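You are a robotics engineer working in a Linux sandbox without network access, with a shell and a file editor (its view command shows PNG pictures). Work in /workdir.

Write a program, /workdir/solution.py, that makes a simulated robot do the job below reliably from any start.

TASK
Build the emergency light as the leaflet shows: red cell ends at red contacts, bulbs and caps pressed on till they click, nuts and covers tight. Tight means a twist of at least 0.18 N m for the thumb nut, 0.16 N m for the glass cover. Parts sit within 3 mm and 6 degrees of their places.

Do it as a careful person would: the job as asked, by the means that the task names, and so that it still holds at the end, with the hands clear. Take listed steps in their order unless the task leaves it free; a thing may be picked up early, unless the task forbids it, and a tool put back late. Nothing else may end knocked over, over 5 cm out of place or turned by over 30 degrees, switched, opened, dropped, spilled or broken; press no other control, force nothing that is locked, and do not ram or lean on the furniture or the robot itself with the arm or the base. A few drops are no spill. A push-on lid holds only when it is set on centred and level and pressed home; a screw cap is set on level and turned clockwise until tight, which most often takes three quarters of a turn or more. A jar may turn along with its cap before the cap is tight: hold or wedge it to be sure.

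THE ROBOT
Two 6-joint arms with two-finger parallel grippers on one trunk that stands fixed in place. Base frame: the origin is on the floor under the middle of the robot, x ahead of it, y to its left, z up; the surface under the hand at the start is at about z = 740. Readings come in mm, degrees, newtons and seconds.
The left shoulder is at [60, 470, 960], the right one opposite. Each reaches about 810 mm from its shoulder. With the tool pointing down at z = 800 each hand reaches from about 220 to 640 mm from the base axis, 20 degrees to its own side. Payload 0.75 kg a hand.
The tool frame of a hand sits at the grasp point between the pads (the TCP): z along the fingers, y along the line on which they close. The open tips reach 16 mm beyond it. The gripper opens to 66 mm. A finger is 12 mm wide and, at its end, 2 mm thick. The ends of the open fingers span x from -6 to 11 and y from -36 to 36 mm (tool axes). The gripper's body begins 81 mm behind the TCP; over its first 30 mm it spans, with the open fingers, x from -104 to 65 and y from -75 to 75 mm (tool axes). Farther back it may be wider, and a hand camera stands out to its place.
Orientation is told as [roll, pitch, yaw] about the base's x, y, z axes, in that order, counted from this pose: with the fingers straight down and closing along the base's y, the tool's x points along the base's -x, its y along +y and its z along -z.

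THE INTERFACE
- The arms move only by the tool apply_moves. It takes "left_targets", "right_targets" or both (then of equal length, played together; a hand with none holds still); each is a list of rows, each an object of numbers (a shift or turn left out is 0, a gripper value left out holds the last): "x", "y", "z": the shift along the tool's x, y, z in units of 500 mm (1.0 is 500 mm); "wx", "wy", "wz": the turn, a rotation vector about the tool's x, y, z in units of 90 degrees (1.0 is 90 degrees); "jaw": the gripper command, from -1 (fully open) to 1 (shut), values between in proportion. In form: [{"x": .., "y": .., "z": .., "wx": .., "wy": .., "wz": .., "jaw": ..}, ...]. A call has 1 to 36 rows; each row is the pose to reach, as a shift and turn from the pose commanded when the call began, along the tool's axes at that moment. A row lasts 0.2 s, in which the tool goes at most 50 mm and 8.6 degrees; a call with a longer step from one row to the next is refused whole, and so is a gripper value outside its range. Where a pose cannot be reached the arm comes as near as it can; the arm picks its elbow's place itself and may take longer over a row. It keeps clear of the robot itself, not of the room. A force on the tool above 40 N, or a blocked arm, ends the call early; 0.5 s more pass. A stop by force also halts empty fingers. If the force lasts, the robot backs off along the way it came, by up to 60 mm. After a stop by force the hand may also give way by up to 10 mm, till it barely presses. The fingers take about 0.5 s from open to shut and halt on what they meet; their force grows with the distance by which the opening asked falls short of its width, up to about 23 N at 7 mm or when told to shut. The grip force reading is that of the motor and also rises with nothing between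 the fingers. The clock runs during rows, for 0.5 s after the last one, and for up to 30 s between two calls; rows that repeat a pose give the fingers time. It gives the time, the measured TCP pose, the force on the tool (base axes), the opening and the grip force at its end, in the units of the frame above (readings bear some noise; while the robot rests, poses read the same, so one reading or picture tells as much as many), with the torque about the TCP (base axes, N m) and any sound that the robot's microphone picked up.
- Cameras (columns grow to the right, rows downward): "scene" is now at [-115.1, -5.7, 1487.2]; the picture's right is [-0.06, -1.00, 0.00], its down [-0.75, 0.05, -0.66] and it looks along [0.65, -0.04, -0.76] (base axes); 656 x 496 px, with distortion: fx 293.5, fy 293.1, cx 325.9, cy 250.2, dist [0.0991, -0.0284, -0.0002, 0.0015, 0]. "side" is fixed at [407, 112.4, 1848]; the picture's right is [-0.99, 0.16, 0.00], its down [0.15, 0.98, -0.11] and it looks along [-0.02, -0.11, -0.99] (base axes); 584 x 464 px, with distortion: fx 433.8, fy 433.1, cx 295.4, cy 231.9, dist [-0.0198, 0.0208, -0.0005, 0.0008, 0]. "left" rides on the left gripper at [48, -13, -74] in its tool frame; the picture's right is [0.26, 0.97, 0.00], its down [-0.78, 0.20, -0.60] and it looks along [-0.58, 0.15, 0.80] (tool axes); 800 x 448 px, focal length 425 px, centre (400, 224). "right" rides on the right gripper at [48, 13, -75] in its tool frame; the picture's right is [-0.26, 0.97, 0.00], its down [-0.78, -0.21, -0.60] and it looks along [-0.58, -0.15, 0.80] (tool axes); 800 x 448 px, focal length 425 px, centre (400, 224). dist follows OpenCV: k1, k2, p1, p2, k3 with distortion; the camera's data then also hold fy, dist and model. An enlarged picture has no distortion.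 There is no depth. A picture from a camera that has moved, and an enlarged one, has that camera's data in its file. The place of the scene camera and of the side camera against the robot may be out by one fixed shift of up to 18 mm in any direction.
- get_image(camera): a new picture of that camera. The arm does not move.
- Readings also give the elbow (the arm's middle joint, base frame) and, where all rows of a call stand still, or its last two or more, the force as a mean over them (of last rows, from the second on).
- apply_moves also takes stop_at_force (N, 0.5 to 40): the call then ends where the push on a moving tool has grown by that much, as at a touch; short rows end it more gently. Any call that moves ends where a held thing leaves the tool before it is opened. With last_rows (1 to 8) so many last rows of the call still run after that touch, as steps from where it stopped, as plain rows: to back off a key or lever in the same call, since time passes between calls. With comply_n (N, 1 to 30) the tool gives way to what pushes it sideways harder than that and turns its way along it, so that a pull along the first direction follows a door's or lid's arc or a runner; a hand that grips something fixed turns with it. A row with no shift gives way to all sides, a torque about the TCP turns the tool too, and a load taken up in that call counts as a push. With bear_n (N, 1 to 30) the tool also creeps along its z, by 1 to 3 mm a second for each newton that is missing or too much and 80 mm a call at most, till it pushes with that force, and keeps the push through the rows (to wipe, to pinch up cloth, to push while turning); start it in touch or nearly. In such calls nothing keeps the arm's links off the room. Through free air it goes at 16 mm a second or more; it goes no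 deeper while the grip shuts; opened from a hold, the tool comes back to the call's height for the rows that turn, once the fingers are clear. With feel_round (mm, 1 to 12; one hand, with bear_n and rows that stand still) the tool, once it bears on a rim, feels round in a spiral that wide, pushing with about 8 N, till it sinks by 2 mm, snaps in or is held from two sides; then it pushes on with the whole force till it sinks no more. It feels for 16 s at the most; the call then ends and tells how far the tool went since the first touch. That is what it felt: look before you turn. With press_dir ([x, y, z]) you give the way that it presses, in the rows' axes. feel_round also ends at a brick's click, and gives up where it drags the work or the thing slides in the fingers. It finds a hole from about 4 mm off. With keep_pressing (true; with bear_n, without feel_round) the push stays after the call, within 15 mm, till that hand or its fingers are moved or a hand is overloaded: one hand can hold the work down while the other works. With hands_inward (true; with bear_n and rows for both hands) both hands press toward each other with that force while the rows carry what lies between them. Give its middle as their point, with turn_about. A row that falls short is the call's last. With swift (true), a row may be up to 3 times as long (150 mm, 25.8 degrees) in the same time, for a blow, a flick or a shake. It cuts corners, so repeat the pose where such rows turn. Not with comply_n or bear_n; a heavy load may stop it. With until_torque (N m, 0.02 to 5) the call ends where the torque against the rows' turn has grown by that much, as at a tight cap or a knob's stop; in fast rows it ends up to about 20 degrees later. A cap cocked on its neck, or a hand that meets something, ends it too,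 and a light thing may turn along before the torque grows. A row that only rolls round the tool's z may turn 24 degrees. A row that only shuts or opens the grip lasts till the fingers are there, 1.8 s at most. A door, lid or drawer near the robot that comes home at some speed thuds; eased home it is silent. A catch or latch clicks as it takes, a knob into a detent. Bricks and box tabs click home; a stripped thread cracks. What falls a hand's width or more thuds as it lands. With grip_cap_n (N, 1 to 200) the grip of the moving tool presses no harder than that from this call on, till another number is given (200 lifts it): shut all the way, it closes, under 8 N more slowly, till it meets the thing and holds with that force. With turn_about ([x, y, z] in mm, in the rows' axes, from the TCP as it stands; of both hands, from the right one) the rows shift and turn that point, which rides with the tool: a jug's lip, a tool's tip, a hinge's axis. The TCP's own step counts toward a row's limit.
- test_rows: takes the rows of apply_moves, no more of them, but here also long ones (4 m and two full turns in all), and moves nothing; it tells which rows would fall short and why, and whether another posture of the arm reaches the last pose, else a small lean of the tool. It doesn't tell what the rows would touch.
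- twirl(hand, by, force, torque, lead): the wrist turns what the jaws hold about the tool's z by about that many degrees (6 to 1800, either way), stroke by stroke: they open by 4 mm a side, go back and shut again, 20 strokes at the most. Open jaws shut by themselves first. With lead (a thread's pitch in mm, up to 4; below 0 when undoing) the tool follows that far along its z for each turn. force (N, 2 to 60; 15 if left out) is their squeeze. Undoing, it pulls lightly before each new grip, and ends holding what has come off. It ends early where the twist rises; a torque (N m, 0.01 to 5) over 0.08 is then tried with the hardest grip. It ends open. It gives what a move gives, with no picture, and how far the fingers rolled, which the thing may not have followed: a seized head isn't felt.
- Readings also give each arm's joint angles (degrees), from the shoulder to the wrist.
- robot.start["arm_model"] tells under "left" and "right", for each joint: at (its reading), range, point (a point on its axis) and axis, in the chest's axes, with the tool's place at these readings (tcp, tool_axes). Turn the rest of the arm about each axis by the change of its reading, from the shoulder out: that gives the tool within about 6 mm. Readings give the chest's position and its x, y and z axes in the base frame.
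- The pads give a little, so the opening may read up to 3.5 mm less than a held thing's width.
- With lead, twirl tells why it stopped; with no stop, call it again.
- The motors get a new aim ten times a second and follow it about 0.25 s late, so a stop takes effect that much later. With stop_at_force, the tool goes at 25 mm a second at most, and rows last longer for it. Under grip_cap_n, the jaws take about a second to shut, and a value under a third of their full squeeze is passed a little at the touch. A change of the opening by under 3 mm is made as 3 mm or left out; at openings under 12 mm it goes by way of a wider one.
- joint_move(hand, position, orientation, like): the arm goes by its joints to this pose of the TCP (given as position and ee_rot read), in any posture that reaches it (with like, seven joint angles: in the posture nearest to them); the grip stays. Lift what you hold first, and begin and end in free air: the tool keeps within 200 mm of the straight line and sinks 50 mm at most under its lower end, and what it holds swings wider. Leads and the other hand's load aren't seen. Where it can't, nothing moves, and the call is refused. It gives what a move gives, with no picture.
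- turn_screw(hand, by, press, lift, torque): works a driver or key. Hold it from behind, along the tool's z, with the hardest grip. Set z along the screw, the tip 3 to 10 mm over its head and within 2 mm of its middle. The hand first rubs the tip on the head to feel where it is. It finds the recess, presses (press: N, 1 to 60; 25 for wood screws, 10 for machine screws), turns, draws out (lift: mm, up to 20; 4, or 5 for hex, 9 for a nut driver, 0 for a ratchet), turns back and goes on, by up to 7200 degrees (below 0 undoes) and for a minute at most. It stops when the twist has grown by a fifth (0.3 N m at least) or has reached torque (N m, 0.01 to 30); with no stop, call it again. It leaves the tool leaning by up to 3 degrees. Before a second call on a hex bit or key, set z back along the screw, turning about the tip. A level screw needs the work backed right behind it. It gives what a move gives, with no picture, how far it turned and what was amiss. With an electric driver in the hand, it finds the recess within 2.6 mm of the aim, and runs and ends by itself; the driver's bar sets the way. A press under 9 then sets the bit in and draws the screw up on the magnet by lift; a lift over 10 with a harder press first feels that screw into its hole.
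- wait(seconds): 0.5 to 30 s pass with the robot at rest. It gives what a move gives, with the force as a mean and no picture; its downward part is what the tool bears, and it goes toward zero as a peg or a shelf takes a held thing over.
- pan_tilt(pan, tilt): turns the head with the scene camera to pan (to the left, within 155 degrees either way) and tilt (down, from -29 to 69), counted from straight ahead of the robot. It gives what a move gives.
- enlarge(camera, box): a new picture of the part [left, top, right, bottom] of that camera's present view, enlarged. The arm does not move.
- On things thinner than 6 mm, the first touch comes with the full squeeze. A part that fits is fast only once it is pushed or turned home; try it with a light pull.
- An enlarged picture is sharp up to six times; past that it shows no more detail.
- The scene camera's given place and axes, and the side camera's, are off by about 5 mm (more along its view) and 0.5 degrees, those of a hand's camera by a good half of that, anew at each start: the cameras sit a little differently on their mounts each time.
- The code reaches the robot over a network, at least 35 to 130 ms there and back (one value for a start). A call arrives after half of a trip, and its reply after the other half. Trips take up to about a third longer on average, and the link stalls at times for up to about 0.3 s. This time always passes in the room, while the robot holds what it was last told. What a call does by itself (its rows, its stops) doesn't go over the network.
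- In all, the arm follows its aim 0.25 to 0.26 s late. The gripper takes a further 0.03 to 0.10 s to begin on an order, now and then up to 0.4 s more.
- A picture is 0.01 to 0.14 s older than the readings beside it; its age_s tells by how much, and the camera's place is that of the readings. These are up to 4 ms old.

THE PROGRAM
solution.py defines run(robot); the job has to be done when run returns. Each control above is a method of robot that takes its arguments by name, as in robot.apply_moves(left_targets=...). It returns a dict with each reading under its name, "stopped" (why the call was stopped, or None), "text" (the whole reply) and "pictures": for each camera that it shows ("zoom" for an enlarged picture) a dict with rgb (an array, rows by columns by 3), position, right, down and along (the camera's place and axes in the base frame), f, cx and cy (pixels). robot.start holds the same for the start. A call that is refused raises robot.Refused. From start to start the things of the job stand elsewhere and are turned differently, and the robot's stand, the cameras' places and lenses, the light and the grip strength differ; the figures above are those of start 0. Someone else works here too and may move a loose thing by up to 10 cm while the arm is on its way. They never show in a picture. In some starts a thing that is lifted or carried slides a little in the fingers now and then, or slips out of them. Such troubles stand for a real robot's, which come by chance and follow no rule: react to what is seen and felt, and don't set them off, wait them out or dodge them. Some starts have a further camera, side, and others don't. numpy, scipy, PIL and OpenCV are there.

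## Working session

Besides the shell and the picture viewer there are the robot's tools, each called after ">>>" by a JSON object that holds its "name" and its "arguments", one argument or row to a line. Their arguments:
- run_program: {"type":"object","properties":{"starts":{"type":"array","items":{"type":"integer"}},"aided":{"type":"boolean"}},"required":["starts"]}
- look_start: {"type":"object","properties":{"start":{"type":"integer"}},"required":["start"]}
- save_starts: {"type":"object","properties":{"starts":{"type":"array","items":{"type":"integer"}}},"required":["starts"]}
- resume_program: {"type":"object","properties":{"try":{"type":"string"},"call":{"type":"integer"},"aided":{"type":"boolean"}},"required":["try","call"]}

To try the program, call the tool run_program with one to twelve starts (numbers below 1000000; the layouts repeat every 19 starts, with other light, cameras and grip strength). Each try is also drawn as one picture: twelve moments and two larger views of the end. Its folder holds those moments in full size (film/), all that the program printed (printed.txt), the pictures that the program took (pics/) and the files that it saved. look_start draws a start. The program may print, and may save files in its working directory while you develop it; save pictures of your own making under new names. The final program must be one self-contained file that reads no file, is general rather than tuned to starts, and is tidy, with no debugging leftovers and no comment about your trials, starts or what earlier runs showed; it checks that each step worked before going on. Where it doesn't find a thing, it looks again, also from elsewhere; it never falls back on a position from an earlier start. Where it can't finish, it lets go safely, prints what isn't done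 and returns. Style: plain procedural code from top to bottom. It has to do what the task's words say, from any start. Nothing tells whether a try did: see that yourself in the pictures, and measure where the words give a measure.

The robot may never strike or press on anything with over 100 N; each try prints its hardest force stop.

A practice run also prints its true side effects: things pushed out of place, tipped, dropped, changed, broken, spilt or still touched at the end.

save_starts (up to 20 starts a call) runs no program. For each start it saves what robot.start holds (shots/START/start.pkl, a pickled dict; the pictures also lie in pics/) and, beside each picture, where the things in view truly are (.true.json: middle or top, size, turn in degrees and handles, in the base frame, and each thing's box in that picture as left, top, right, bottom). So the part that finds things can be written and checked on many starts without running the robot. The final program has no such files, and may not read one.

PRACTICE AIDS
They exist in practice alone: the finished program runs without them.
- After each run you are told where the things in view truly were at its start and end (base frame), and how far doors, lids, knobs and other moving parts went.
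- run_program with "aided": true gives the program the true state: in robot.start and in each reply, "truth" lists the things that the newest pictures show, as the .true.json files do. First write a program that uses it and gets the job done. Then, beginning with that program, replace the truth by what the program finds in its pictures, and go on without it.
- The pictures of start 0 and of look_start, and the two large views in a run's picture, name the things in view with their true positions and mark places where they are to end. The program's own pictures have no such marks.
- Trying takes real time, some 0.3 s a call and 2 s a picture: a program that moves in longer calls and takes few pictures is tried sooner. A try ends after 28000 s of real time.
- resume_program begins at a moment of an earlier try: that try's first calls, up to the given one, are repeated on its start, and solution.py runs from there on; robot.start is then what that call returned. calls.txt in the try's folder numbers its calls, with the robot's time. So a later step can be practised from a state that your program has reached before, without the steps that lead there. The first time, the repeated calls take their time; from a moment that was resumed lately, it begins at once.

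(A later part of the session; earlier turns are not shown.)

>>> {"name": "run_program", "arguments": {
  "starts": [117,118,119,121,122,123,124,125,126,127,128,129]
}}

```text
start 117: the program ran to its end; ended at 1522 s after 911 calls; force stops 0; side effects: none; picture: runs/068_start117/film.png
truly, at the start (base frame, mm): emergency light housing middle [425.0, -50.0, 770.0], turned -90.0 degrees; battery cell middle [367.0, 320.0, 749.0], turned -97.0 degrees; battery cell middle [218.0, 149.0, 749.0], turned 12.0 degrees; battery cell middle [465.0, 244.0, 754.0], turned 2.0 degrees; battery cell middle [467.0, 202.0, 754.0], turned 2.0 degrees; charger module middle [541.0, -23.0, 754.0], turned 92.0 degrees; mains terminal middle [523.0, 19.0, 749.0], turned -78.0 degrees; surge module middle [538.0, 221.0, 752.0], turned 27.0 degrees; front plate middle [273.0, -37.0, 765.0], turned -95.0 degrees; spot reflector middle [556.0, -118.0, 757.0], turned -171.0 degrees; spot reflector middle [318.0, -410.0, 757.0], turned 74.0 degrees; thumb nut middle [321.0, 152.0, 752.0], turned 75.0 degrees; spot bulb middle [369.0, -235.0, 753.0], turned -12.0 degrees; glass cover middle [529.0, -292.0, 760.0], turned -25.0 degrees; thumb nut middle [260.0, 206.0, 752.0], turned 104.0 degrees; spot bulb middle [444.0, -269.0, 753.0], turned -88.0 degrees
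truly, at the end (base frame, mm): emergency light housing middle [378.0, -32.0, 770.0], turned -95.0 degrees; battery cell middle [382.0, 22.0, 761.0], turned 175.0 degrees; battery cell middle [377.0, -44.0, 761.0], turned 175.0 degrees; battery cell middle [380.0, -12.0, 761.0], turned -5.0 degrees; battery cell middle [386.0, 54.0, 761.0], turned -5.0 degrees; charger module middle [374.0, -77.0, 766.0], turned 85.0 degrees; mains terminal middle [345.0, -112.0, 761.0], turned 85.0 degrees; surge module middle [398.0, -116.0, 764.0], turned 85.0 degrees; front plate middle [379.0, -31.0, 797.0], turned -95.0 degrees; spot reflector middle [385.0, 31.0, 805.0], turned -146.0 degrees; spot reflector middle [373.0, -92.0, 805.0], turned 114.0 degrees; thumb nut middle [390.0, 98.0, 800.0], turned 9.0 degrees; spot bulb middle [384.0, 30.0, 801.0], turned 13.0 degrees; glass cover middle [384.0, 30.0, 808.0], turned -154.0 degrees; thumb nut middle [366.0, -161.0, 800.0], turned 129.0 degrees; spot bulb middle [373.0, -93.0, 801.0], turned -64.0 degrees
Trying again: the thumb nut has turned in the fingers.
Trying again: the thumb nut has turned in the fingers.
The emergency light is built.

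start 118: the program ran to its end; ended at 1440 s after 819 calls; force stops 0; side effects: none; picture: runs/068_start118/film.png
truly, at the start (base frame, mm): emergency light housing middle [484.0, 87.0, 770.0], turned -88.0 degrees; battery cell middle [427.0, 463.0, 749.0], turned -94.0 degrees; battery cell middle [490.0, 357.0, 754.0], turned 7.0 degrees; battery cell middle [496.0, 315.0, 754.0], turned 7.0 degrees; battery cell middle [414.0, 281.0, 749.0], turned -75.0 degrees; charger module middle [532.0, 511.0, 754.0], turned 62.0 degrees; mains terminal middle [272.0, 443.0, 749.0], turned 51.0 degrees; surge module middle [349.0, 407.0, 752.0], turned -66.0 degrees; front plate middle [311.0, 109.0, 765.0], turned -93.0 degrees; spot reflector middle [472.0, -110.0, 757.0], turned -166.0 degrees; spot reflector middle [255.0, -263.0, 757.0], turned -136.0 degrees; thumb nut middle [401.0, 385.0, 752.0], turned 14.0 degrees; spot bulb middle [359.0, -74.0, 753.0], turned -134.0 degrees; glass cover middle [566.0, -127.0, 760.0], turned -69.0 degrees; thumb nut middle [330.0, 317.0, 752.0], turned -95.0 degrees; spot bulb middle [383.0, -139.0, 753.0], turned -139.0 degrees
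truly, at the end (base frame, mm): emergency light housing middle [458.0, 205.0, 770.0], turned -105.0 degrees; battery cell middle [472.0, 255.0, 761.0], turned 165.0 degrees; battery cell middle [463.0, 223.0, 761.0], turned -15.0 degrees; battery cell middle [455.0, 191.0, 761.0], turned 165.0 degrees; battery cell middle [480.0, 287.0, 761.0], turned -15.0 degrees; charger module middle [447.0, 160.0, 766.0], turned 75.0 degrees; mains terminal middle [412.0, 130.0, 761.0], turned 75.0 degrees; surge module middle [465.0, 117.0, 764.0], turned -105.0 degrees; front plate middle [458.0, 205.0, 797.0], turned -105.0 degrees; spot reflector middle [473.0, 265.0, 805.0], turned -124.0 degrees; spot reflector middle [443.0, 145.0, 805.0], turned -109.0 degrees; thumb nut middle [491.0, 330.0, 800.0], turned -15.0 degrees; spot bulb middle [473.0, 265.0, 801.0], turned -105.0 degrees; glass cover middle [442.0, 145.0, 808.0], turned 154.0 degrees; thumb nut middle [425.0, 79.0, 800.0], turned -129.0 degrees; spot bulb middle [442.0, 145.0, 801.0], turned -108.0 degrees
Trying again: the cell is not where it was.
The emergency light is built.

start 119: the program ran to its end; ended at 1276 s after 744 calls; force stops 0; side effects: none; picture: runs/068_start119/film.png
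truly, at the start (base frame, mm): emergency light housing middle [416.0, 4.0, 770.0], turned -90.0 degrees; battery cell middle [576.0, 342.0, 749.0], turned 63.0 degrees; battery cell middle [463.0, 289.0, 754.0], turned 9.0 degrees; battery cell middle [470.0, 248.0, 754.0], turned 9.0 degrees; battery cell middle [539.0, 232.0, 749.0], turned -73.0 degrees; charger module middle [324.0, 207.0, 754.0], turned 161.0 degrees; mains terminal middle [386.0, 259.0, 749.0], turned -8.0 degrees; surge module middle [249.0, 299.0, 752.0], turned -29.0 degrees; front plate middle [234.0, -50.0, 765.0], turned -97.0 degrees; spot reflector middle [265.0, -336.0, 757.0], turned 53.0 degrees; spot reflector middle [493.0, -322.0, 757.0], turned -40.0 degrees; thumb nut middle [324.0, 276.0, 752.0], turned -89.0 degrees; spot bulb middle [357.0, -222.0, 753.0], turned 70.0 degrees; glass cover middle [569.0, -231.0, 760.0], turned -31.0 degrees; thumb nut middle [344.0, 355.0, 752.0], turned -160.0 degrees; spot bulb middle [338.0, -297.0, 753.0], turned 144.0 degrees
truly, at the end (base frame, mm): emergency light housing middle [346.0, 0.0, 770.0], turned -96.0 degrees; battery cell middle [351.0, 53.0, 761.0], turned 173.0 degrees; battery cell middle [348.0, 20.0, 761.0], turned -6.0 degrees; battery cell middle [355.0, 86.0, 761.0], turned -6.0 degrees; charger module middle [341.0, -45.0, 766.0], turned -96.0 degrees; mains terminal middle [311.0, -79.0, 761.0], turned -96.0 degrees; surge module middle [365.0, -85.0, 764.0], turned -96.0 degrees; front plate middle [345.0, 0.0, 797.0], turned -97.0 degrees; spot reflector middle [352.0, 61.0, 805.0], turned -59.0 degrees; spot reflector middle [338.0, -63.0, 805.0], turned -9.0 degrees; thumb nut middle [360.0, 130.0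, 800.0], turned -110.0 degrees; spot bulb middle [353.0, 62.0, 801.0], turned 93.0 degrees; glass cover middle [353.0, 62.0, 808.0], turned -126.0 degrees; thumb nut middle [331.0, -129.0, 800.0], turned -23.0 degrees; spot bulb middle [338.0, -62.0, 801.0], turned 177.0 degrees; glass cover middle [338.0, -62.0, 808.0], turned 174.0 degrees
The emergency light is built.

start 121: the program ran to its end; ended at 1290 s after 747 calls; force stops 0; side effects: none; picture: runs/068_start121/film.png
truly, at the start (base frame, mm): emergency light housing middle [439.0, 115.0, 770.0], turned -80.0 degrees; battery cell middle [383.0, 486.0, 749.0], turned 79.0 degrees; battery cell middle [388.0, 380.0, 749.0], turned 105.0 degrees; battery cell middle [531.0, 363.0, 749.0], turned -120.0 degrees; battery cell middle [450.0, 312.0, 754.0], turned 0.0 degrees; charger module middle [314.0, 473.0, 754.0], turned 87.0 degrees; mains terminal middle [244.0, 537.0, 749.0], turned -79.0 degrees; surge module middle [232.0, 354.0, 752.0], turned 179.0 degrees; front plate middle [252.0, 98.0, 765.0], turned -88.0 degrees; spot reflector middle [481.0, -94.0, 757.0], turned -135.0 degrees; spot reflector middle [205.0, -243.0, 757.0], turned -159.0 degrees; thumb nut middle [334.0, 335.0, 752.0], turned 61.0 degrees; spot bulb middle [411.0, -80.0, 753.0], turned -157.0 degrees; glass cover middle [563.0, -142.0, 760.0], turned -80.0 degrees; thumb nut middle [282.0, 340.0, 752.0], turned -34.0 degrees; spot bulb middle [298.0, -103.0, 753.0], turned -96.0 degrees
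truly, at the end (base frame, mm): emergency light housing middle [367.0, 150.0, 770.0], turned -82.0 degrees; battery cell middle [355.0, 235.0, 761.0], turned 8.0 degrees; battery cell middle [360.0, 202.0, 761.0], turned -172.0 degrees; battery cell middle [365.0, 169.0, 761.0], turned 8.0 degrees; charger module middle [373.0, 104.0, 766.0], turned 98.0 degrees; mains terminal middle [353.0, 65.0, 761.0], turned -82.0 degrees; surge module middle [406.0, 72.0, 764.0], turned -81.0 degrees; front plate middle [366.0, 151.0, 797.0], turned -82.0 degrees; spot reflector middle [375.0, 90.0, 805.0], turned -109.0 degrees; spot reflector middle [356.0, 212.0, 805.0], turned -84.0 degrees; thumb nut middle [385.0, 21.0, 800.0], turned 23.0 degrees; spot bulb middle [357.0, 212.0, 801.0], turned 16.0 degrees; glass cover middle [357.0, 212.0, 808.0], turned 152.0 degrees; thumb nut middle [349.0, 279.0, 800.0], turned -41.0 degrees; spot bulb middle [375.0, 89.0, 801.0], turned -89.0 degrees; glass cover middle [375.0, 89.0, 808.0], turned 136.0 degrees
The emergency light is built.

start 122: the program ran to its end; ended at 1563 s after 879 calls; force stops 5, the hardest at 40 N; side effects: none; picture: runs/068_start122/film.png
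truly, at the start (base frame, mm): emergency light housing middle [464.0, -24.0, 770.0], turned -94.0 degrees; battery cell middle [510.0, 416.0, 749.0], turned -20.0 degrees; battery cell middle [580.0, 340.0, 749.0], turned -28.0 degrees; battery cell middle [637.0, 233.0, 749.0], turned 108.0 degrees; battery cell middle [428.0, 224.0, 754.0], turned 1.0 degrees; charger module middle [311.0, 425.0, 754.0], turned -29.0 degrees; mains terminal middle [519.0, 177.0, 749.0], turned 86.0 degrees; surge module middle [358.0, 221.0, 752.0], turned 65.0 degrees; front plate middle [265.0, 0.0, 765.0], turned -90.0 degrees; spot reflector middle [544.0, -260.0, 757.0], turned 77.0 degrees; spot reflector middle [372.0, -226.0, 757.0], turned -20.0 degrees; thumb nut middle [370.0, 154.0, 752.0], turned -72.0 degrees; spot bulb middle [298.0, -232.0, 753.0], turned -111.0 degrees; glass cover middle [458.0, -226.0, 760.0], turned -129.0 degrees; thumb nut middle [307.0, 242.0, 752.0], turned -130.0 degrees; spot bulb middle [332.0, -359.0, 753.0], turned -9.0 degrees
truly, at the end (base frame, mm): emergency light housing middle [399.0, -32.0, 770.0], turned -105.0 degrees; battery cell middle [405.0, -14.0, 761.0], turned -15.0 degrees; battery cell middle [412.0, 19.0, 761.0], turned 165.0 degrees; battery cell middle [396.0, -45.0, 761.0], turned 166.0 degrees; charger module middle [388.0, -77.0, 766.0], turned 75.0 degrees; mains terminal middle [353.0, -106.0, 761.0], turned 75.0 degrees; surge module middle [405.0, -120.0, 764.0], turned -105.0 degrees; front plate middle [399.0, -32.0, 797.0], turned -105.0 degrees; spot reflector middle [384.0, -92.0, 805.0], turned 107.0 degrees; spot reflector middle [415.0, 28.0, 805.0], turned -35.0 degrees; thumb nut middle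 [366.0, -158.0, 800.0], turned 5.0 degrees; spot bulb middle [384.0, -92.0, 801.0], turned -112.0 degrees; glass cover middle [384.0, -92.0, 808.0], turned 14.0 degrees; thumb nut middle [432.0, 93.0, 800.0], turned -130.0 degrees; spot bulb middle [415.0, 28.0, 801.0], turned -129.0 degrees; glass cover middle [415.0, 28.0, 808.0], turned -122.0 degrees
Trying again: something has slipped out of the left hand.
Trying again: the cell is not where it was.
Trying again: the hands find no way to bring a front plate to its place.
Trying again: something has slipped out of the left hand.
The emergency light is built.

start 123: the program ran to its end; ended at 1716 s after 968 calls; force stops 1, the hardest at 40 N; side effects: none; picture: runs/068_start123/film.png
truly, at the start (base frame, mm): emergency light housing middle [514.0, 32.0, 770.0], turned -92.0 degrees; battery cell middle [641.0, 353.0, 749.0], turned 125.0 degrees; battery cell middle [527.0, 395.0, 754.0], turned -14.0 degrees; battery cell middle [517.0, 354.0, 754.0], turned -14.0 degrees; battery cell middle [610.0, 209.0, 749.0], turned -14.0 degrees; charger module middle [409.0, 339.0, 754.0], turned 36.0 degrees; mains terminal middle [613.0, 265.0, 749.0], turned -89.0 degrees; surge module middle [492.0, 220.0, 752.0], turned 156.0 degrees; front plate middle [340.0, 30.0, 765.0], turned -99.0 degrees; spot reflector middle [533.0, -351.0, 757.0], turned 9.0 degrees; spot reflector middle [717.0, -234.0, 757.0], turned -14.0 degrees; thumb nut middle [381.0, 234.0, 752.0], turned -75.0 degrees; spot bulb middle [569.0, -174.0, 753.0], turned 99.0 degrees; glass cover middle [648.0, -115.0, 760.0], turned -107.0 degrees; thumb nut middle [289.0, 276.0, 752.0], turned -70.0 degrees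; spot bulb middle [450.0, -231.0, 753.0], turned -1.0 degrees
truly, at the end (base frame, mm): emergency light housing middle [466.0, -178.0, 770.0], turned -84.0 degrees; battery cell middle [468.0, -190.0, 761.0], turned -174.0 degrees; battery cell middle [458.0, -92.0, 761.0], turned 6.0 degrees; battery cell middle [461.0, -124.0, 761.0], turned -174.0 degrees; battery cell middle [465.0, -157.0, 761.0], turned 6.0 degrees; charger module middle [471.0, -223.0, 766.0], turned 96.0 degrees; mains terminal middle [448.0, -262.0, 761.0], turned 96.0 degrees; surge module middle [502.0, -257.0, 764.0], turned 96.0 degrees; front plate middle [465.0, -179.0, 797.0], turned -84.0 degrees; spot reflector middle [471.0, -241.0, 805.0], turned 45.0 degrees; spot reflector middle [459.0, -116.0, 805.0], turned -69.0 degrees; thumb nut middle [479.0, -307.0, 800.0], turned 158.0 degrees; spot bulb middle [459.0, -117.0, 801.0], turned 119.0 degrees; glass cover middle [459.0, -117.0, 808.0], turned -47.0 degrees; thumb nut middle [453.0, -48.0, 800.0], turned -119.0 degrees; spot bulb middle [471.0, -240.0, 801.0], turned -24.0 degrees
Trying again: something has slipped out of the left hand.
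Trying again: something has slipped out of the left hand.
Trying again: something has slipped out of the left hand.
The emergency light is built.

start 124: the program ran to its end; ended at 1397 s after 832 calls; force stops 0; side effects: none; picture: runs/068_start124/film.png
truly, at the start (base frame, mm): emergency light housing middle [522.0, 56.0, 770.0], turned 92.0 degrees; battery cell middle [473.0, 385.0, 754.0], turned 5.0 degrees; battery cell middle [572.0, 405.0, 749.0], turned 161.0 degrees; battery cell middle [574.0, 306.0, 749.0], turned -64.0 degrees; battery cell middle [484.0, 260.0, 754.0], turned 5.0 degrees; charger module middle [515.0, 526.0, 754.0], turned 157.0 degrees; mains terminal middle [430.0, 471.0, 749.0], turned 161.0 degrees; surge module middle [375.0, 200.0, 752.0], turned -157.0 degrees; front plate middle [296.0, 14.0, 765.0], turned -84.0 degrees; spot reflector middle [276.0, -324.0, 757.0], turned 118.0 degrees; spot reflector middle [512.0, -306.0, 757.0], turned -91.0 degrees; thumb nut middle [321.0, 254.0, 752.0], turned -105.0 degrees; spot bulb middle [507.0, -133.0, 753.0], turned -122.0 degrees; glass cover middle [575.0, -138.0, 760.0], turned -174.0 degrees; thumb nut middle [380.0, 369.0, 752.0], turned 160.0 degrees; spot bulb middle [420.0, -258.0, 753.0], turned 2.0 degrees
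truly, at the end (base frame, mm): emergency light housing middle [401.0, 143.0, 770.0], turned 83.0 degrees; battery cell middle [396.0, 90.0, 761.0], turned -7.0 degrees; battery cell middle [400.0, 123.0, 761.0], turned 173.0 degrees; battery cell middle [403.0, 156.0, 761.0], turned -7.0 degrees; battery cell middle [392.0, 58.0, 761.0], turned 174.0 degrees; charger module middle [407.0, 189.0, 766.0], turned 83.0 degrees; mains terminal middle [437.0, 222.0, 761.0], turned 83.0 degrees; surge module middle [383.0, 229.0, 764.0], turned -97.0 degrees; front plate middle [401.0, 145.0, 797.0], turned 83.0 degrees; spot reflector middle [407.0, 207.0, 805.0], turned 45.0 degrees; spot reflector middle [394.0, 83.0, 805.0], turned -75.0 degrees; thumb nut middle [386.0, 14.0, 800.0], turned -156.0 degrees; spot bulb middle [394.0, 83.0, 801.0], turned -115.0 degrees; glass cover middle [408.0, 206.0, 808.0], turned -138.0 degrees; thumb nut middle [416.0, 273.0, 800.0], turned 121.0 degrees; spot bulb middle [408.0, 206.0, 801.0], turned -65.0 degrees
Trying again: the mains terminal is not where it was.
The emergency light is built.

start 125: the program ran to its end; ended at 1544 s after 901 calls; force stops 0; side effects: none; picture: runs/068_start125/film.png
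truly, at the start (base frame, mm): emergency light housing middle [464.0, -49.0, 770.0], turned -90.0 degrees; battery cell middle [508.0, 414.0, 749.0], turned -96.0 degrees; battery cell middle [663.0, 239.0, 749.0], turned -125.0 degrees; battery cell middle [503.0, 197.0, 754.0], turned -10.0 degrees; battery cell middle [496.0, 156.0, 754.0], turned -10.0 degrees; charger module middle [610.0, 128.0, 754.0], turned -9.0 degrees; mains terminal middle [375.0, 163.0, 749.0], turned -147.0 degrees; surge module middle [405.0, 338.0, 752.0], turned -163.0 degrees; front plate middle [288.0, -35.0, 765.0], turned -83.0 degrees; spot reflector middle [616.0, -9.0, 757.0], turned -104.0 degrees; spot reflector middle [606.0, -380.0, 757.0], turned -85.0 degrees; thumb nut middle [320.0, 159.0, 752.0], turned 45.0 degrees; spot bulb middle [427.0, -229.0, 753.0], turned -154.0 degrees; glass cover middle [528.0, -319.0, 760.0], turned -11.0 degrees; thumb nut middle [266.0, 264.0, 752.0], turned -52.0 degrees; spot bulb middle [430.0, -319.0, 753.0], turned 68.0 degrees
truly, at the end (base frame, mm): emergency light housing middle [438.0, -135.0, 770.0], turned -97.0 degrees; battery cell middle [441.0, -114.0, 761.0], turned -7.0 degrees; battery cell middle [438.0, -147.0, 761.0], turned 173.0 degrees; battery cell middle [448.0, -49.0, 761.0], turned -7.0 degrees; battery cell middle [445.0, -82.0, 761.0], turned 173.0 degrees; charger module middle [433.0, -180.0, 766.0], turned 83.0 degrees; mains terminal middle [402.0, -214.0, 761.0], turned 83.0 degrees; surge module middle [456.0, -220.0, 764.0], turned 83.0 degrees; front plate middle [438.0, -135.0, 797.0], turned -97.0 degrees; spot reflector middle [445.0, -73.0, 805.0], turned -135.0 degrees; spot reflector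 middle [430.0, -196.0, 805.0], turned -52.0 degrees; thumb nut middle [423.0, -264.0, 800.0], turned 24.0 degrees; spot bulb middle [431.0, -196.0, 801.0], turned -132.0 degrees; glass cover middle [446.0, -73.0, 808.0], turned -28.0 degrees; thumb nut middle [453.0, -6.0, 800.0], turned -135.0 degrees; spot bulb middle [446.0, -73.0, 801.0], turned 61.0 degrees
Trying again: something has slipped out of the left hand.
Trying again: something has slipped out of the right hand.
The emergency light is built.

start 126: the program ran to its end; ended at 1409 s after 846 calls; force stops 0; side effects: none; picture: runs/068_start126/film.png
truly, at the start (base frame, mm): emergency light housing middle [473.0, 103.0, 770.0], turned -90.0 degrees; battery cell middle [437.0, 425.0, 749.0], turned 93.0 degrees; battery cell middle [509.0, 412.0, 754.0], turned -6.0 degrees; battery cell middle [611.0, 320.0, 749.0], turned 152.0 degrees; battery cell middle [590.0, 242.0, 749.0], turned -68.0 degrees; charger module middle [358.0, 481.0, 754.0], turned 139.0 degrees; mains terminal middle [396.0, 329.0, 749.0], turned 155.0 degrees; surge module middle [574.0, 146.0, 752.0], turned 178.0 degrees; front plate middle [300.0, 73.0, 765.0], turned -91.0 degrees; spot reflector middle [579.0, 3.0, 757.0], turned 163.0 degrees; spot reflector middle [448.0, -265.0, 757.0], turned -26.0 degrees; thumb nut middle [360.0, 244.0, 752.0], turned -91.0 degrees; spot bulb middle [403.0, -90.0, 753.0], turned -14.0 degrees; glass cover middle [524.0, -108.0, 760.0], turned -135.0 degrees; thumb nut middle [282.0, 302.0, 752.0], turned 50.0 degrees; spot bulb middle [387.0, -174.0, 753.0], turned 47.0 degrees
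truly, at the end (base frame, mm): emergency light housing middle [427.0, 165.0, 770.0], turned -106.0 degrees; battery cell middle [423.0, 153.0, 761.0], turned 164.0 degrees; battery cell middle [433.0, 184.0, 761.0], turned -16.0 degrees; battery cell middle [442.0, 216.0, 761.0], turned 164.0 degrees; battery cell middle [451.0, 247.0, 761.0], turned -16.0 degrees; charger module middle [415.0, 120.0, 766.0], turned 74.0 degrees; mains terminal middle [380.0, 91.0, 761.0], turned 75.0 degrees; surge module middle [432.0, 77.0, 764.0], turned 74.0 degrees; front plate middle [426.0, 164.0, 797.0], turned -106.0 degrees; spot reflector middle [442.0, 225.0, 805.0], turned 57.0 degrees; spot reflector middle [410.0, 105.0, 805.0], turned 121.0 degrees; thumb nut middle [392.0, 40.0, 800.0], turned -134.0 degrees; spot bulb middle [410.0, 105.0, 801.0], turned 1.0 degrees; glass cover middle [410.0, 105.0, 808.0], turned 74.0 degrees; thumb nut middle [462.0, 290.0, 800.0], turned 110.0 degrees; spot bulb middle [443.0, 224.0, 801.0], turned 91.0 degrees
Trying again: something has slipped out of the left hand.
Trying again: something has slipped out of the left hand.
The emergency light is built.

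start 127: the program ran to its end; ended at 1223 s after 742 calls; force stops 0; side effects: none; picture: runs/068_start127/film.png
truly, at the start (base frame, mm): emergency light housing middle [464.0, 30.0, 770.0], turned -92.0 degrees; battery cell middle [500.0, 388.0, 754.0], turned 0.0 degrees; battery cell middle [500.0, 346.0, 754.0], turned 0.0 degrees; battery cell middle [500.0, 304.0, 754.0], turned 0.0 degrees; battery cell middle [576.0, 250.0, 749.0], turned -118.0 degrees; charger module middle [420.0, 258.0, 754.0], turned 172.0 degrees; mains terminal middle [421.0, 341.0, 749.0], turned 147.0 degrees; surge module middle [267.0, 256.0, 752.0], turned 175.0 degrees; front plate middle [284.0, 26.0, 765.0], turned -93.0 degrees; spot reflector middle [544.0, -183.0, 757.0], turned 14.0 degrees; spot reflector middle [403.0, -343.0, 757.0], turned 162.0 degrees; thumb nut middle [324.0, 223.0, 752.0], turned -111.0 degrees; spot bulb middle [387.0, -174.0, 753.0], turned -152.0 degrees; glass cover middle [636.0, -160.0, 760.0], turned -178.0 degrees; thumb nut middle [266.0, 366.0, 752.0], turned -54.0 degrees; spot bulb middle [353.0, -231.0, 753.0], turned 97.0 degrees
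truly, at the end (base frame, mm): emergency light housing middle [419.0, -27.0, 770.0], turned -89.0 degrees; battery cell middle [419.0, -6.0, 761.0], turned 1.0 degrees; battery cell middle [418.0, 59.0, 761.0], turned 1.0 degrees; battery cell middle [420.0, -39.0, 761.0], turned -179.0 degrees; battery cell middle [418.0, 27.0, 761.0], turned -179.0 degrees; charger module middle [420.0, -72.0, 766.0], turned -89.0 degrees; mains terminal middle [395.0, -110.0, 761.0], turned -89.0 degrees; surge module middle [449.0, -109.0, 764.0], turned 91.0 degrees; front plate middle [419.0, -27.0, 797.0], turned -89.0 degrees; spot reflector middle [420.0, -88.0, 805.0], turned 92.0 degrees; spot reflector middle [417.0, 34.0, 805.0], turned 134.0 degrees; thumb nut middle [416.0, 103.0, 800.0], turned -173.0 degrees; spot bulb middle [417.0, 35.0, 801.0], turned -151.0 degrees; glass cover middle [417.0, 35.0, 808.0], turned 42.0 degrees; thumb nut middle [422.0, -157.0, 800.0], turned -131.0 degrees; spot bulb middle [420.0, -89.0, 801.0], turned 98.0 degrees
The emergency light is built.

start 128: the program ran to its end; ended at 1325 s after 811 calls; force stops 0; side effects: none; picture: runs/068_start128/film.png
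truly, at the start (base frame, mm): emergency light housing middle [537.0, 112.0, 770.0], turned -93.0 degrees; battery cell middle [669.0, 478.0, 749.0], turned -65.0 degrees; battery cell middle [534.0, 383.0, 754.0], turned 6.0 degrees; battery cell middle [538.0, 342.0, 754.0], turned 6.0 degrees; battery cell middle [416.0, 329.0, 749.0], turned -24.0 degrees; charger module middle [505.0, 526.0, 754.0], turned 145.0 degrees; mains terminal middle [616.0, 332.0, 749.0], turned 49.0 degrees; surge module middle [351.0, 403.0, 752.0], turned -132.0 degrees; front plate middle [340.0, 124.0, 765.0], turned -91.0 degrees; spot reflector middle [361.0, -288.0, 757.0], turned 166.0 degrees; spot reflector middle [449.0, -271.0, 757.0], turned -7.0 degrees; thumb nut middle [426.0, 409.0, 752.0], turned -107.0 degrees; spot bulb middle [507.0, -125.0, 753.0], turned -54.0 degrees; glass cover middle [609.0, -112.0, 760.0], turned -49.0 degrees; thumb nut middle [332.0, 345.0, 752.0], turned -114.0 degrees; spot bulb middle [556.0, -186.0, 753.0], turned -84.0 degrees
truly, at the end (base frame, mm): emergency light housing middle [455.0, 178.0, 770.0], turned -94.0 degrees; battery cell middle [460.0, 230.0, 761.0], turned 175.0 degrees; battery cell middle [462.0, 263.0, 761.0], turned -4.0 degrees; battery cell middle [455.0, 164.0, 761.0], turned 176.0 degrees; battery cell middle [457.0, 197.0, 761.0], turned -4.0 degrees; charger module middle [452.0, 131.0, 766.0], turned 86.0 degrees; mains terminal middle [423.0, 97.0, 761.0], turned 86.0 degrees; surge module middle [477.0, 93.0, 764.0], turned 86.0 degrees; front plate middle [455.0, 179.0, 797.0], turned -94.0 degrees; spot reflector middle [460.0, 240.0, 805.0], turned -139.0 degrees; spot reflector middle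 [450.0, 117.0, 805.0], turned 168.0 degrees; thumb nut middle [465.0, 307.0, 800.0], turned 172.0 degrees; spot bulb middle [460.0, 241.0, 801.0], turned 15.0 degrees; glass cover middle [460.0, 241.0, 808.0], turned 145.0 degrees; thumb nut middle [445.0, 48.0, 800.0], turned -149.0 degrees; spot bulb middle [450.0, 117.0, 801.0], turned -29.0 degrees
The emergency light is built.

start 129: the program ran to its end; ended at 1464 s after 949 calls; force stops 0; side effects: none; picture: runs/068_start129/film.png
truly, at the start (base frame, mm): emergency light housing middle [510.0, 126.0, 770.0], turned -93.0 degrees; battery cell middle [423.0, 472.0, 749.0], turned 174.0 degrees; battery cell middle [623.0, 454.0, 754.0], turned -2.0 degrees; battery cell middle [622.0, 412.0, 754.0], turned -2.0 degrees; battery cell middle [558.0, 339.0, 749.0], turned -91.0 degrees; charger module middle [591.0, 588.0, 754.0], turned -18.0 degrees; mains terminal middle [393.0, 381.0, 749.0], turned 112.0 degrees; surge module middle [380.0, 566.0, 752.0], turned 165.0 degrees; front plate middle [352.0, 154.0, 765.0], turned -93.0 degrees; spot reflector middle [500.0, -168.0, 757.0], turned 120.0 degrees; spot reflector middle [389.0, -195.0, 757.0], turned 69.0 degrees; thumb nut middle [314.0, 375.0, 752.0], turned -105.0 degrees; spot bulb middle [328.0, -40.0, 753.0], turned -69.0 degrees; glass cover middle [452.0, -85.0, 760.0], turned -102.0 degrees; thumb nut middle [348.0, 445.0, 752.0], turned 120.0 degrees; spot bulb middle [375.0, -114.0, 753.0], turned -53.0 degrees
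truly, at the end (base frame, mm): emergency light housing middle [494.0, 214.0, 770.0], turned -108.0 degrees; battery cell middle [510.0, 264.0, 761.0], turned 162.0 degrees; battery cell middle [521.0, 295.0, 761.0], turned -18.0 degrees; battery cell middle [491.0, 201.0, 761.0], turned 162.0 degrees; battery cell middle [501.0, 232.0, 761.0], turned -18.0 degrees; charger module middle [480.0, 170.0, 766.0], turned -108.0 degrees; mains terminal middle [444.0, 143.0, 761.0], turned 72.0 degrees; surge module middle [495.0, 126.0, 764.0], turned -108.0 degrees; front plate middle [494.0, 215.0, 797.0], turned -108.0 degrees; spot reflector middle [476.0, 155.0, 805.0], turned 178.0 degrees; spot reflector middle [513.0, 274.0, 805.0], turned 126.0 degrees; thumb nut middle [454.0, 90.0, 800.0], turned -81.0 degrees; spot bulb middle [513.0, 274.0, 801.0], turned -27.0 degrees; glass cover middle [513.0, 274.0, 808.0], turned 150.0 degrees; thumb nut middle [534.0, 338.0, 800.0], turned 99.0 degrees; spot bulb middle [475.0, 156.0, 801.0], turned -24.0 degrees
Trying again: the cell is not where it was.
Trying again: the surge module is not where it was.
Trying again: the thumb nut has turned in the fingers.
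Trying again: the thumb nut has turned in the fingers.
Trying again: the fingers do not get round the glass cover.
Trying again: the glass cover has turned in the fingers.
The emergency light is built.
```

```bash
cd /workdir && cp final.py final_068.py && ls runs/068_start122 runs/068_start122/film && cat runs/068_start122/printed.txt | tail -20 && python -c "
from PIL import Image
import glob
for f in sorted(glob.glob('runs/068_start122/film/*'))[:20]: print(f, Image.open(f).size)
print(Image.open('runs/068_start122/film.png').size)"
```

```text
runs/068_start122:
calls.txt
film
film.png
pics
printed.txt
solution.py

runs/068_start122/film:
00_0s.png
01_51s.png
02_105s.png
03_166s.png
04_242s.png
05_336s.png
06_530s.png
07_757s.png
08_992s.png
09_1161s.png
10_1355s.png
11_1563s.png
Trying again: something has slipped out of the left hand.
Trying again: the cell is not where it was.
Trying again: the hands find no way to bring a front plate to its place.
Trying again: something has slipped out of the left hand.
The emergency light is built.
runs/068_start122/film/00_0s.png (640, 400)
runs/068_start122/film/01_51s.png (640, 400)
runs/068_start122/film/02_105s.png (640, 400)
runs/068_start122/film/03_166s.png (640, 400)
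runs/068_start122/film/04_242s.png (640, 400)
runs/068_start122/film/05_336s.png (640, 400)
runs/068_start122/film/06_530s.png (640, 400)
runs/068_start122/film/07_757s.png (640, 400)
runs/068_start122/film/08_992s.png (640, 400)
runs/068_start122/film/09_1161s.png (640, 400)
runs/068_start122/film/10_1355s.png (640, 400)
runs/068_start122/film/11_1563s.png (640, 400)
(1280, 1000)
```

View /workdir/runs/068_start122/film.png

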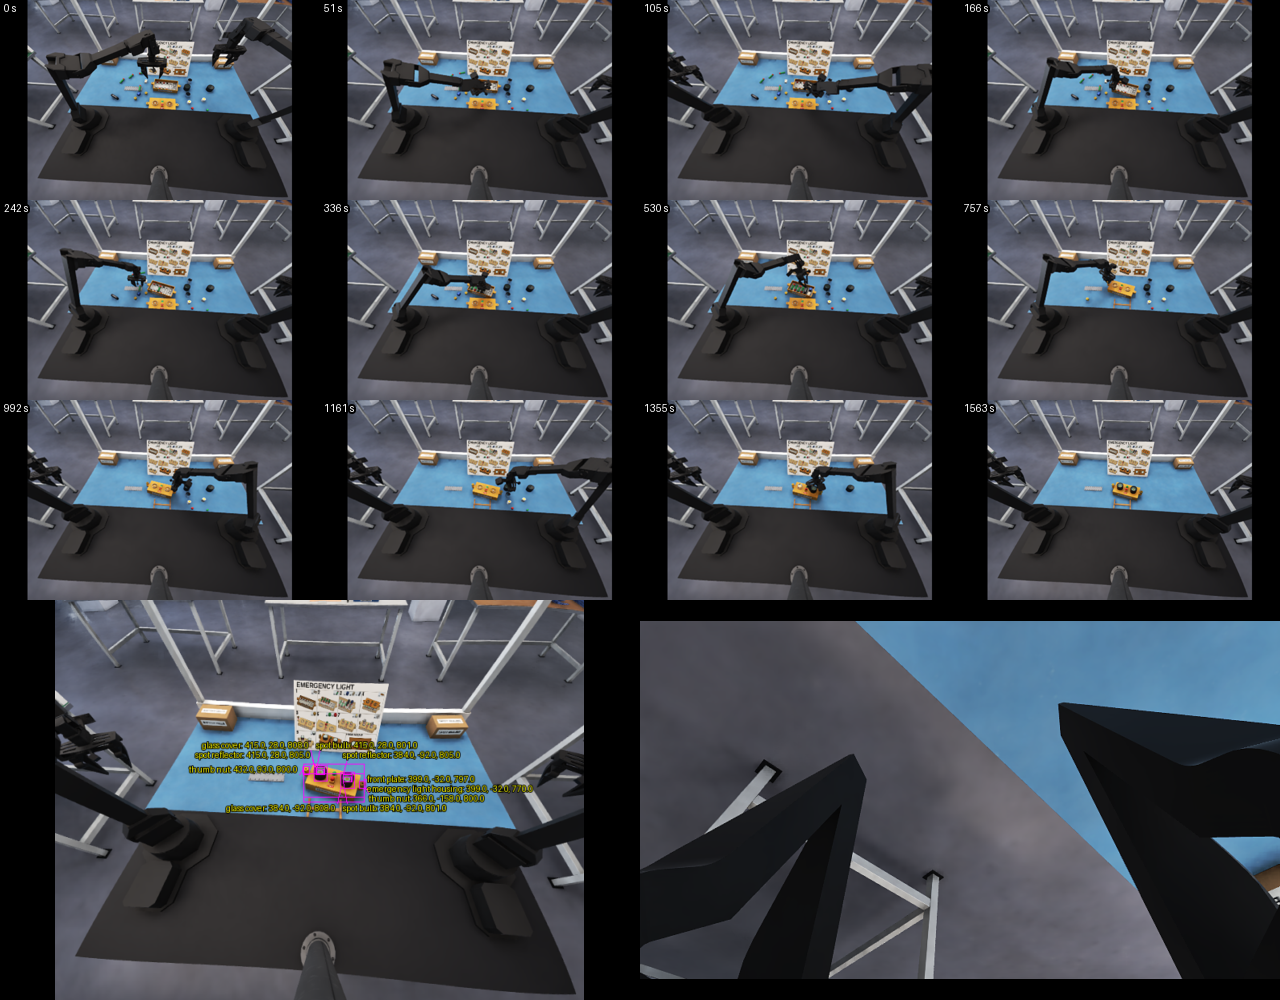

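```bash
cd /workdir && ls runs/068_start122/pics | tail -8; ls runs/068_start122/pics | wc -l; head -5 runs/068_start122/calls.txt | cut -c1-300; tail -12 runs/068_start122/calls.txt | cut -c1-300; grep -c -i click runs/068_*/calls.txt
```

```text
895_left.json
895_left.png
901_left.json
901_left.png
908_left.json
908_left.png
914_left.json
914_left.png
380
1 5.0 s apply_moves
2 8.0 s apply_moves
3 8.1 s enlarge
4 8.2 s enlarge
5 8.2 s enlarge
868 1546.0 s wait
869 1546.8 s apply_moves
870 1547.8 s wait
871 1548.9 s wait
872 1549.7 s apply_moves
873 1550.7 s wait
874 1551.8 s wait
875 1553.2 s apply_moves
876 1554.7 s apply_moves
877 1556.1 s apply_moves
878 1557.5 s apply_moves
879 1563.1 s apply_moves
runs/068_start117/calls.txt:0
runs/068_start118/calls.txt:0
runs/068_start119/calls.txt:0
runs/068_start121/calls.txt:0
runs/068_start122/calls.txt:0
runs/068_start123/calls.txt:0
runs/068_start124/calls.txt:0
runs/068_start125/calls.txt:0
runs/068_start126/calls.txt:0
runs/068_start127/calls.txt:0
runs/068_start128/calls.txt:0
runs/068_start129/calls.txt:0
```

```bash
cd /workdir && cat dev/p9_job.py
```

```text
# ---------------------------------------------------------------- the job

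def install(plan):
    """Brings the held thing to its seat, screws it on if it has a thread, and lets go."""
    hand, thing, name = plan['hand'], plan['thing'], plan['thing']['kind']
    seat = inverse(seat_pose(np.eye(4))) @ plan['goal']
    set_in(hand, seat)
    thing.update(seat=seat, thread=HEIGHTS[name][2], snug=False, fast=name not in TIGHT)
    if name in TIGHT:
        screw_on(hand, thing)
    release(hand)
    thing['pose'] = seat_pose(seat)
    if name in LEEWAY:
        check_seat(hand, thing, hand_view(hand))


def screw_again(thing):
    """Takes a nut or cover that sits on its thread and screws it on. If that has failed before, it has a closer look first."""
    if thing.get('retried'):
        return look_closer(thing)
    thing['retried'] = True
    plan = cheapest(plan_carry(hand, thing, alike(thing['kind'], thing['pose']), True) for hand in HANDS)
    if plan['cost'] == np.inf:
        raise Trouble(f"no hand reaches the {thing['kind']}")
    if grasp(dict(plan, pick=shifted(plan['pick'], thing['thread'] * UP))):
        screw_on(plan['hand'], thing)
        release(plan['hand'])
        thing['pose'] = seat_pose(thing['seat'])


def secure(thing):
    """Makes a thing fast that has been set in, and makes sure of its seat."""
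    name = thing['kind']
    if name in LEEWAY:
        hand, T = plan_touch(thing, 50)
        pose = check_seat(hand, thing, hover(hand, T, name, 50))
        if not thing['sure']:
            unseat(thing, pose, 'does not sit in its place')
    elif name in POCKETS:
        height = gauge(thing)
        if not -2 < height < 2.2:
            unseat(thing, shifted(thing['pose'], max(height, 0) * UP), 'does not stand in its pocket')
    elif not thing['fast']:
        screw_again(thing)
    thing['sure'] = thing['fast']


def choose(name):
    """The next move for a kind of thing: a slide of the housing, or a move to a seat or to a spot on the way there."""
    astray = bool(loose(name)[0].get('astray'))
    if slant(loose(name)[0]['pose']) > 9:
        return plan_righting(loose(name)[0])
    plan = plan_shift(name) if world['slides'].count(name) < 2 and not astray else dict(cost=np.inf)
    if plan['cost'] < np.inf:
        world['slides'].append(name)
        return plan
    goals = [T for seat in free_seats(name) for T in alike(name, seat_pose(seat))]
    plan = cheapest(plan_carry(hand, thing, goals, name in PITCH) for hand in HANDS for thing in loose(name))
    plan['cost'] += 8 * astray
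    if plan['cost'] > 7 and not plan.get('thing', {}).get('relayed'):
        return cheapest([plan, plan_relay(name, goals)])
    return plan


def muster(name):
    """Makes sure that all things of a kind are found. One that fits the survey badly may be toppled, and gets a closer look."""
    for thing in loose(name):
        if name in TOPPLING and standing(thing) < 0.8 and not thing.get('examined'):
            look_closer(thing)
    while len(things_of(name)) < KINDS[name]['count']:
        search(name)


def advance(name):
    muster(name)
    plan = choose(name)
    if plan['cost'] == np.inf:
        plan = plan_room(name)
    if plan['cost'] == np.inf:
        for thing in loose(name):
            forget(thing)
        raise Trouble(f'the hands find no way to bring a {name} to its place')
    hand = plan['hand']
    note('=====', name, hand, 'shift' if 'shift' in plan else 'relay' if 'relay' in plan else '', plan['cost'], np.degrees(np.arccos(-plan['grip'][2, 2])), plan['thing']['pose'][:2, 3], plan['goal'][:2, 3], joints_for(hand, plan['goal'] @ plan['grip']))
    if name == 'front plate' and not ('shift' in plan or 'relay' in plan or plan['thing'].get('astray')):
        check_work(hand, hover(hand, plan['goal'] @ plan['grip'], name, 50))
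        plan['goal'] = seat_pose(seats(name)[0])
    if 'shift' in plan:
        shift_work(plan)
    elif grasp(plan):
        lift_off(hand)
        if 'relay' in plan:
            set_down(hand, plan['goal'])
            plan['thing'].update(relayed=True, astray=False)
            if slant(plan['goal']) > 9:
                look_closer(plan['thing'])
        else:
            install(plan)


def free_hands():
    """Puts back what a hand still holds and lifts the hands clear."""
    for hand in HANDS:
        arm, thing = arms[hand], arms[hand]['held']
        if thing and 'seat' not in thing and holding(hand):
            rise(hand)
            set_down(hand, arm['origin'])
        elif thing:
            release(hand)
            if 'seat' in thing:
                move_work(levelled(support()['pose'], TABLE_Z + support()['seat'][2, 3]))
            else:
                forget(thing)
        elif tool(hand)[2, 3] < 880:
            rise(hand)


def unsure(name):
    return [thing for thing in things_of(name) if 'seat' in thing and not thing.get('sure')]


def complete(name):
    """Fills all seats of one kind. After a setback, and once the plate is on, it frees the hands and surveys the table anew."""
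    setbacks, stale = 0, name == 'thumb nut'
    for _ in range(50):
        try:
            if stale:
                free_hands()
                survey()
                stale = False
            if unsure(name):
                secure(unsure(name)[0])
            elif free_seats(name):
                advance(name)
            else:
                return
        except SETBACKS as trouble:
            setbacks, stale = setbacks + 1, True
            world['failed'] += [tool(hand) for hand in HANDS]
            note('TROUBLE', trouble, '' if isinstance(trouble, Trouble) else __import__('traceback').format_exc())
            if setbacks > 10:
                raise
            print(f'Trying again: {trouble}.')
    raise Trouble(f'the {name} keeps getting away')


def withdraw():
    """Lets go of everything and moves the hands clear."""
    for _ in range(4):
        try:
            free_hands()
            for hand in HANDS:
                park(hand)
            return
        except SETBACKS as trouble:
            print(f'Withdrawing: {trouble}.')


def run(robot):
    wake(robot)
    try:
        get_bearings()
        take_stock()
        for name in ORDER:
            complete(name)
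        print('The emergency light is built.')
    except SETBACKS as trouble:
        missing = [name for name in ORDER if free_seats(name) or unsure(name)]
        print(f"Stopped: {trouble}. Not done: {', '.join(missing)}.")
    withdraw()
```

```bash
cd /workdir && cat > dev/last.py <<'EOF'
import sys, glob, os
from PIL import Image, ImageDraw
runs = sorted(glob.glob(f'/workdir/runs/{sys.argv[1]}_start*'))
W, H = 480, 269
sheet = Image.new('RGB', (W * 3, H * ((len(runs) + 2) // 3)))
for i, r in enumerate(runs):
    ps = sorted(glob.glob(r + '/pics/*_left.png') + glob.glob(r + '/pics/*_right.png'), key=lambda p: int(os.path.basename(p).split('_')[0]))
    im = Image.open(ps[-1]).convert('RGB').resize((W, H), Image.LANCZOS)
    ImageDraw.Draw(im).text((4, 4), os.path.basename(r) + ' ' + os.path.basename(ps[-1]), fill=(255, 255, 0))
    sheet.paste(im, (i % 3 * W, i // 3 * H))
sheet.save('/workdir/v.png')
EOF
python dev/last.py 068
```

```text
(no output)
```

View /workdir/v.png

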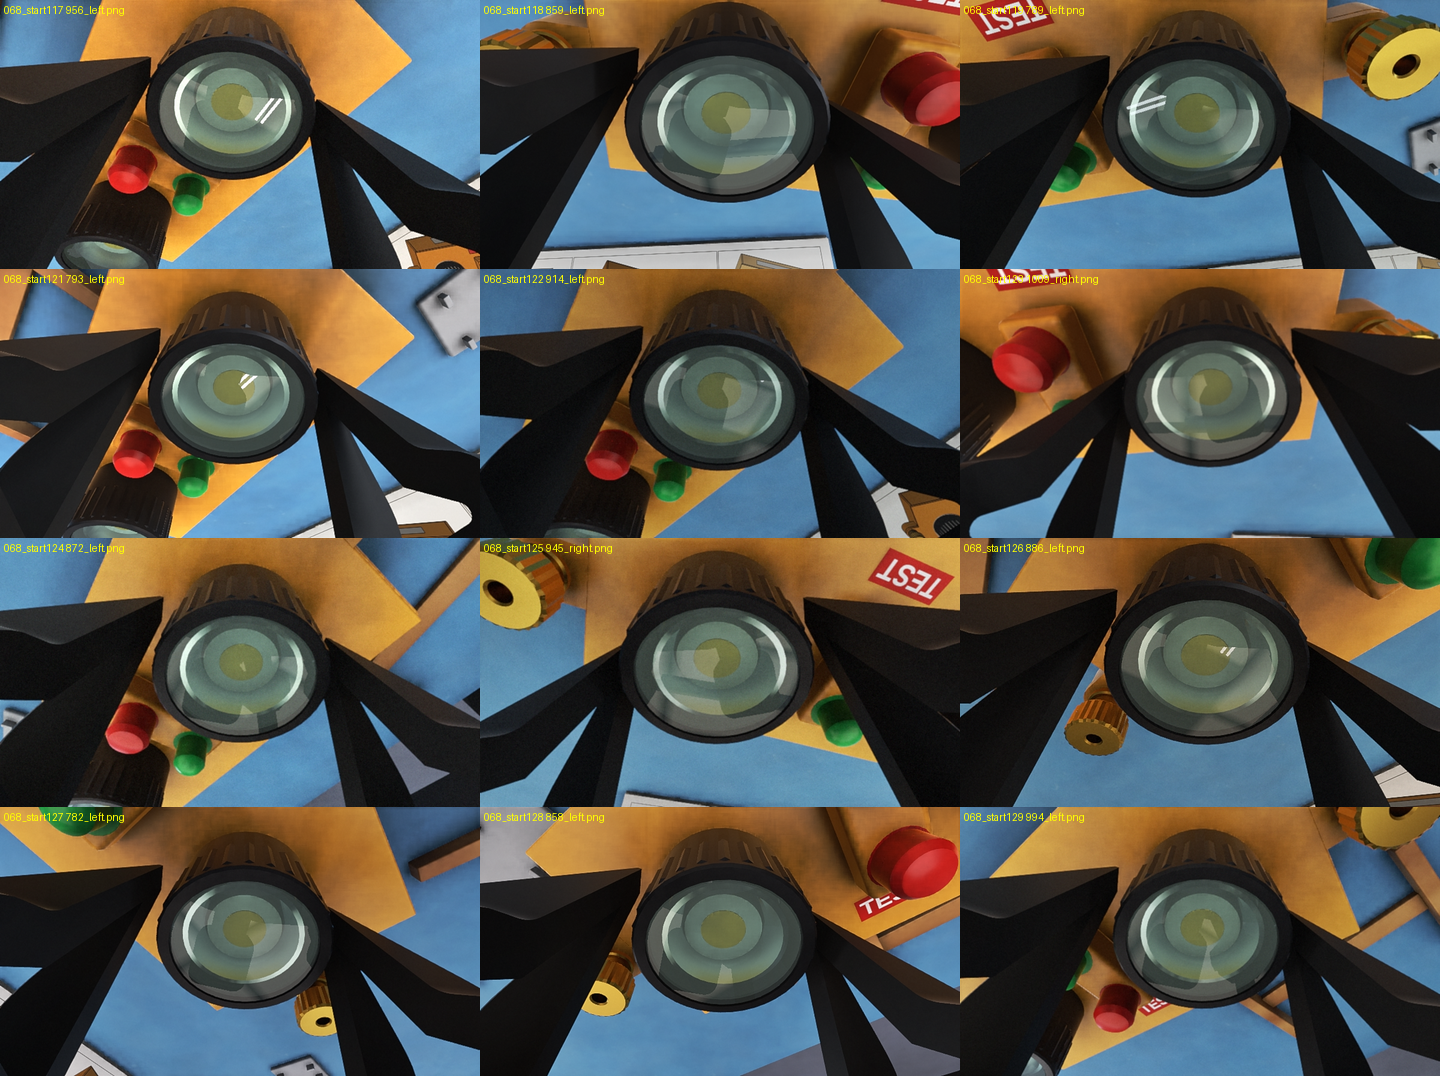

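```bash
cd /workdir && cat > dev/ends.py <<'EOF'
import sys, glob, os
import numpy as np
from PIL import Image, ImageDraw
runs = sorted(glob.glob(f'/workdir/runs/{sys.argv[1]}_start*'))
W, H = 480, 270
sheet = Image.new('RGB', (W * 3, H * ((len(runs) + 2) // 3)))
for i, r in enumerate(runs):
    im = Image.open(sorted(glob.glob(r + '/film/*.png'))[-1]).convert('RGB')
    a = np.array(im).astype(int)
    m = (a[..., 0] > 130) & (a[..., 0] - a[..., 2] > 90) & (a[..., 1] > 70)
    m[:150] = False; m[:, :220] = False; m[:, 420:] = False
    ys, xs = np.nonzero(m)
    cx, cy = (int(np.median(xs)), int(np.median(ys))) if len(xs) else (320, 180)
    im = im.crop((cx - 80, cy - 45, cx + 80, cy + 45)).resize((W, H), Image.LANCZOS)
    ImageDraw.Draw(im).text((4, 4), os.path.basename(r), fill=(255, 0, 0))
    sheet.paste(im, (i % 3 * W, i // 3 * H))
sheet.save('/workdir/v.png')
EOF
python dev/ends.py 068; grep -n "SEATS\|def seats" -A12 dev/p3_shapes.py | head -80
```

```text
(no output)
```

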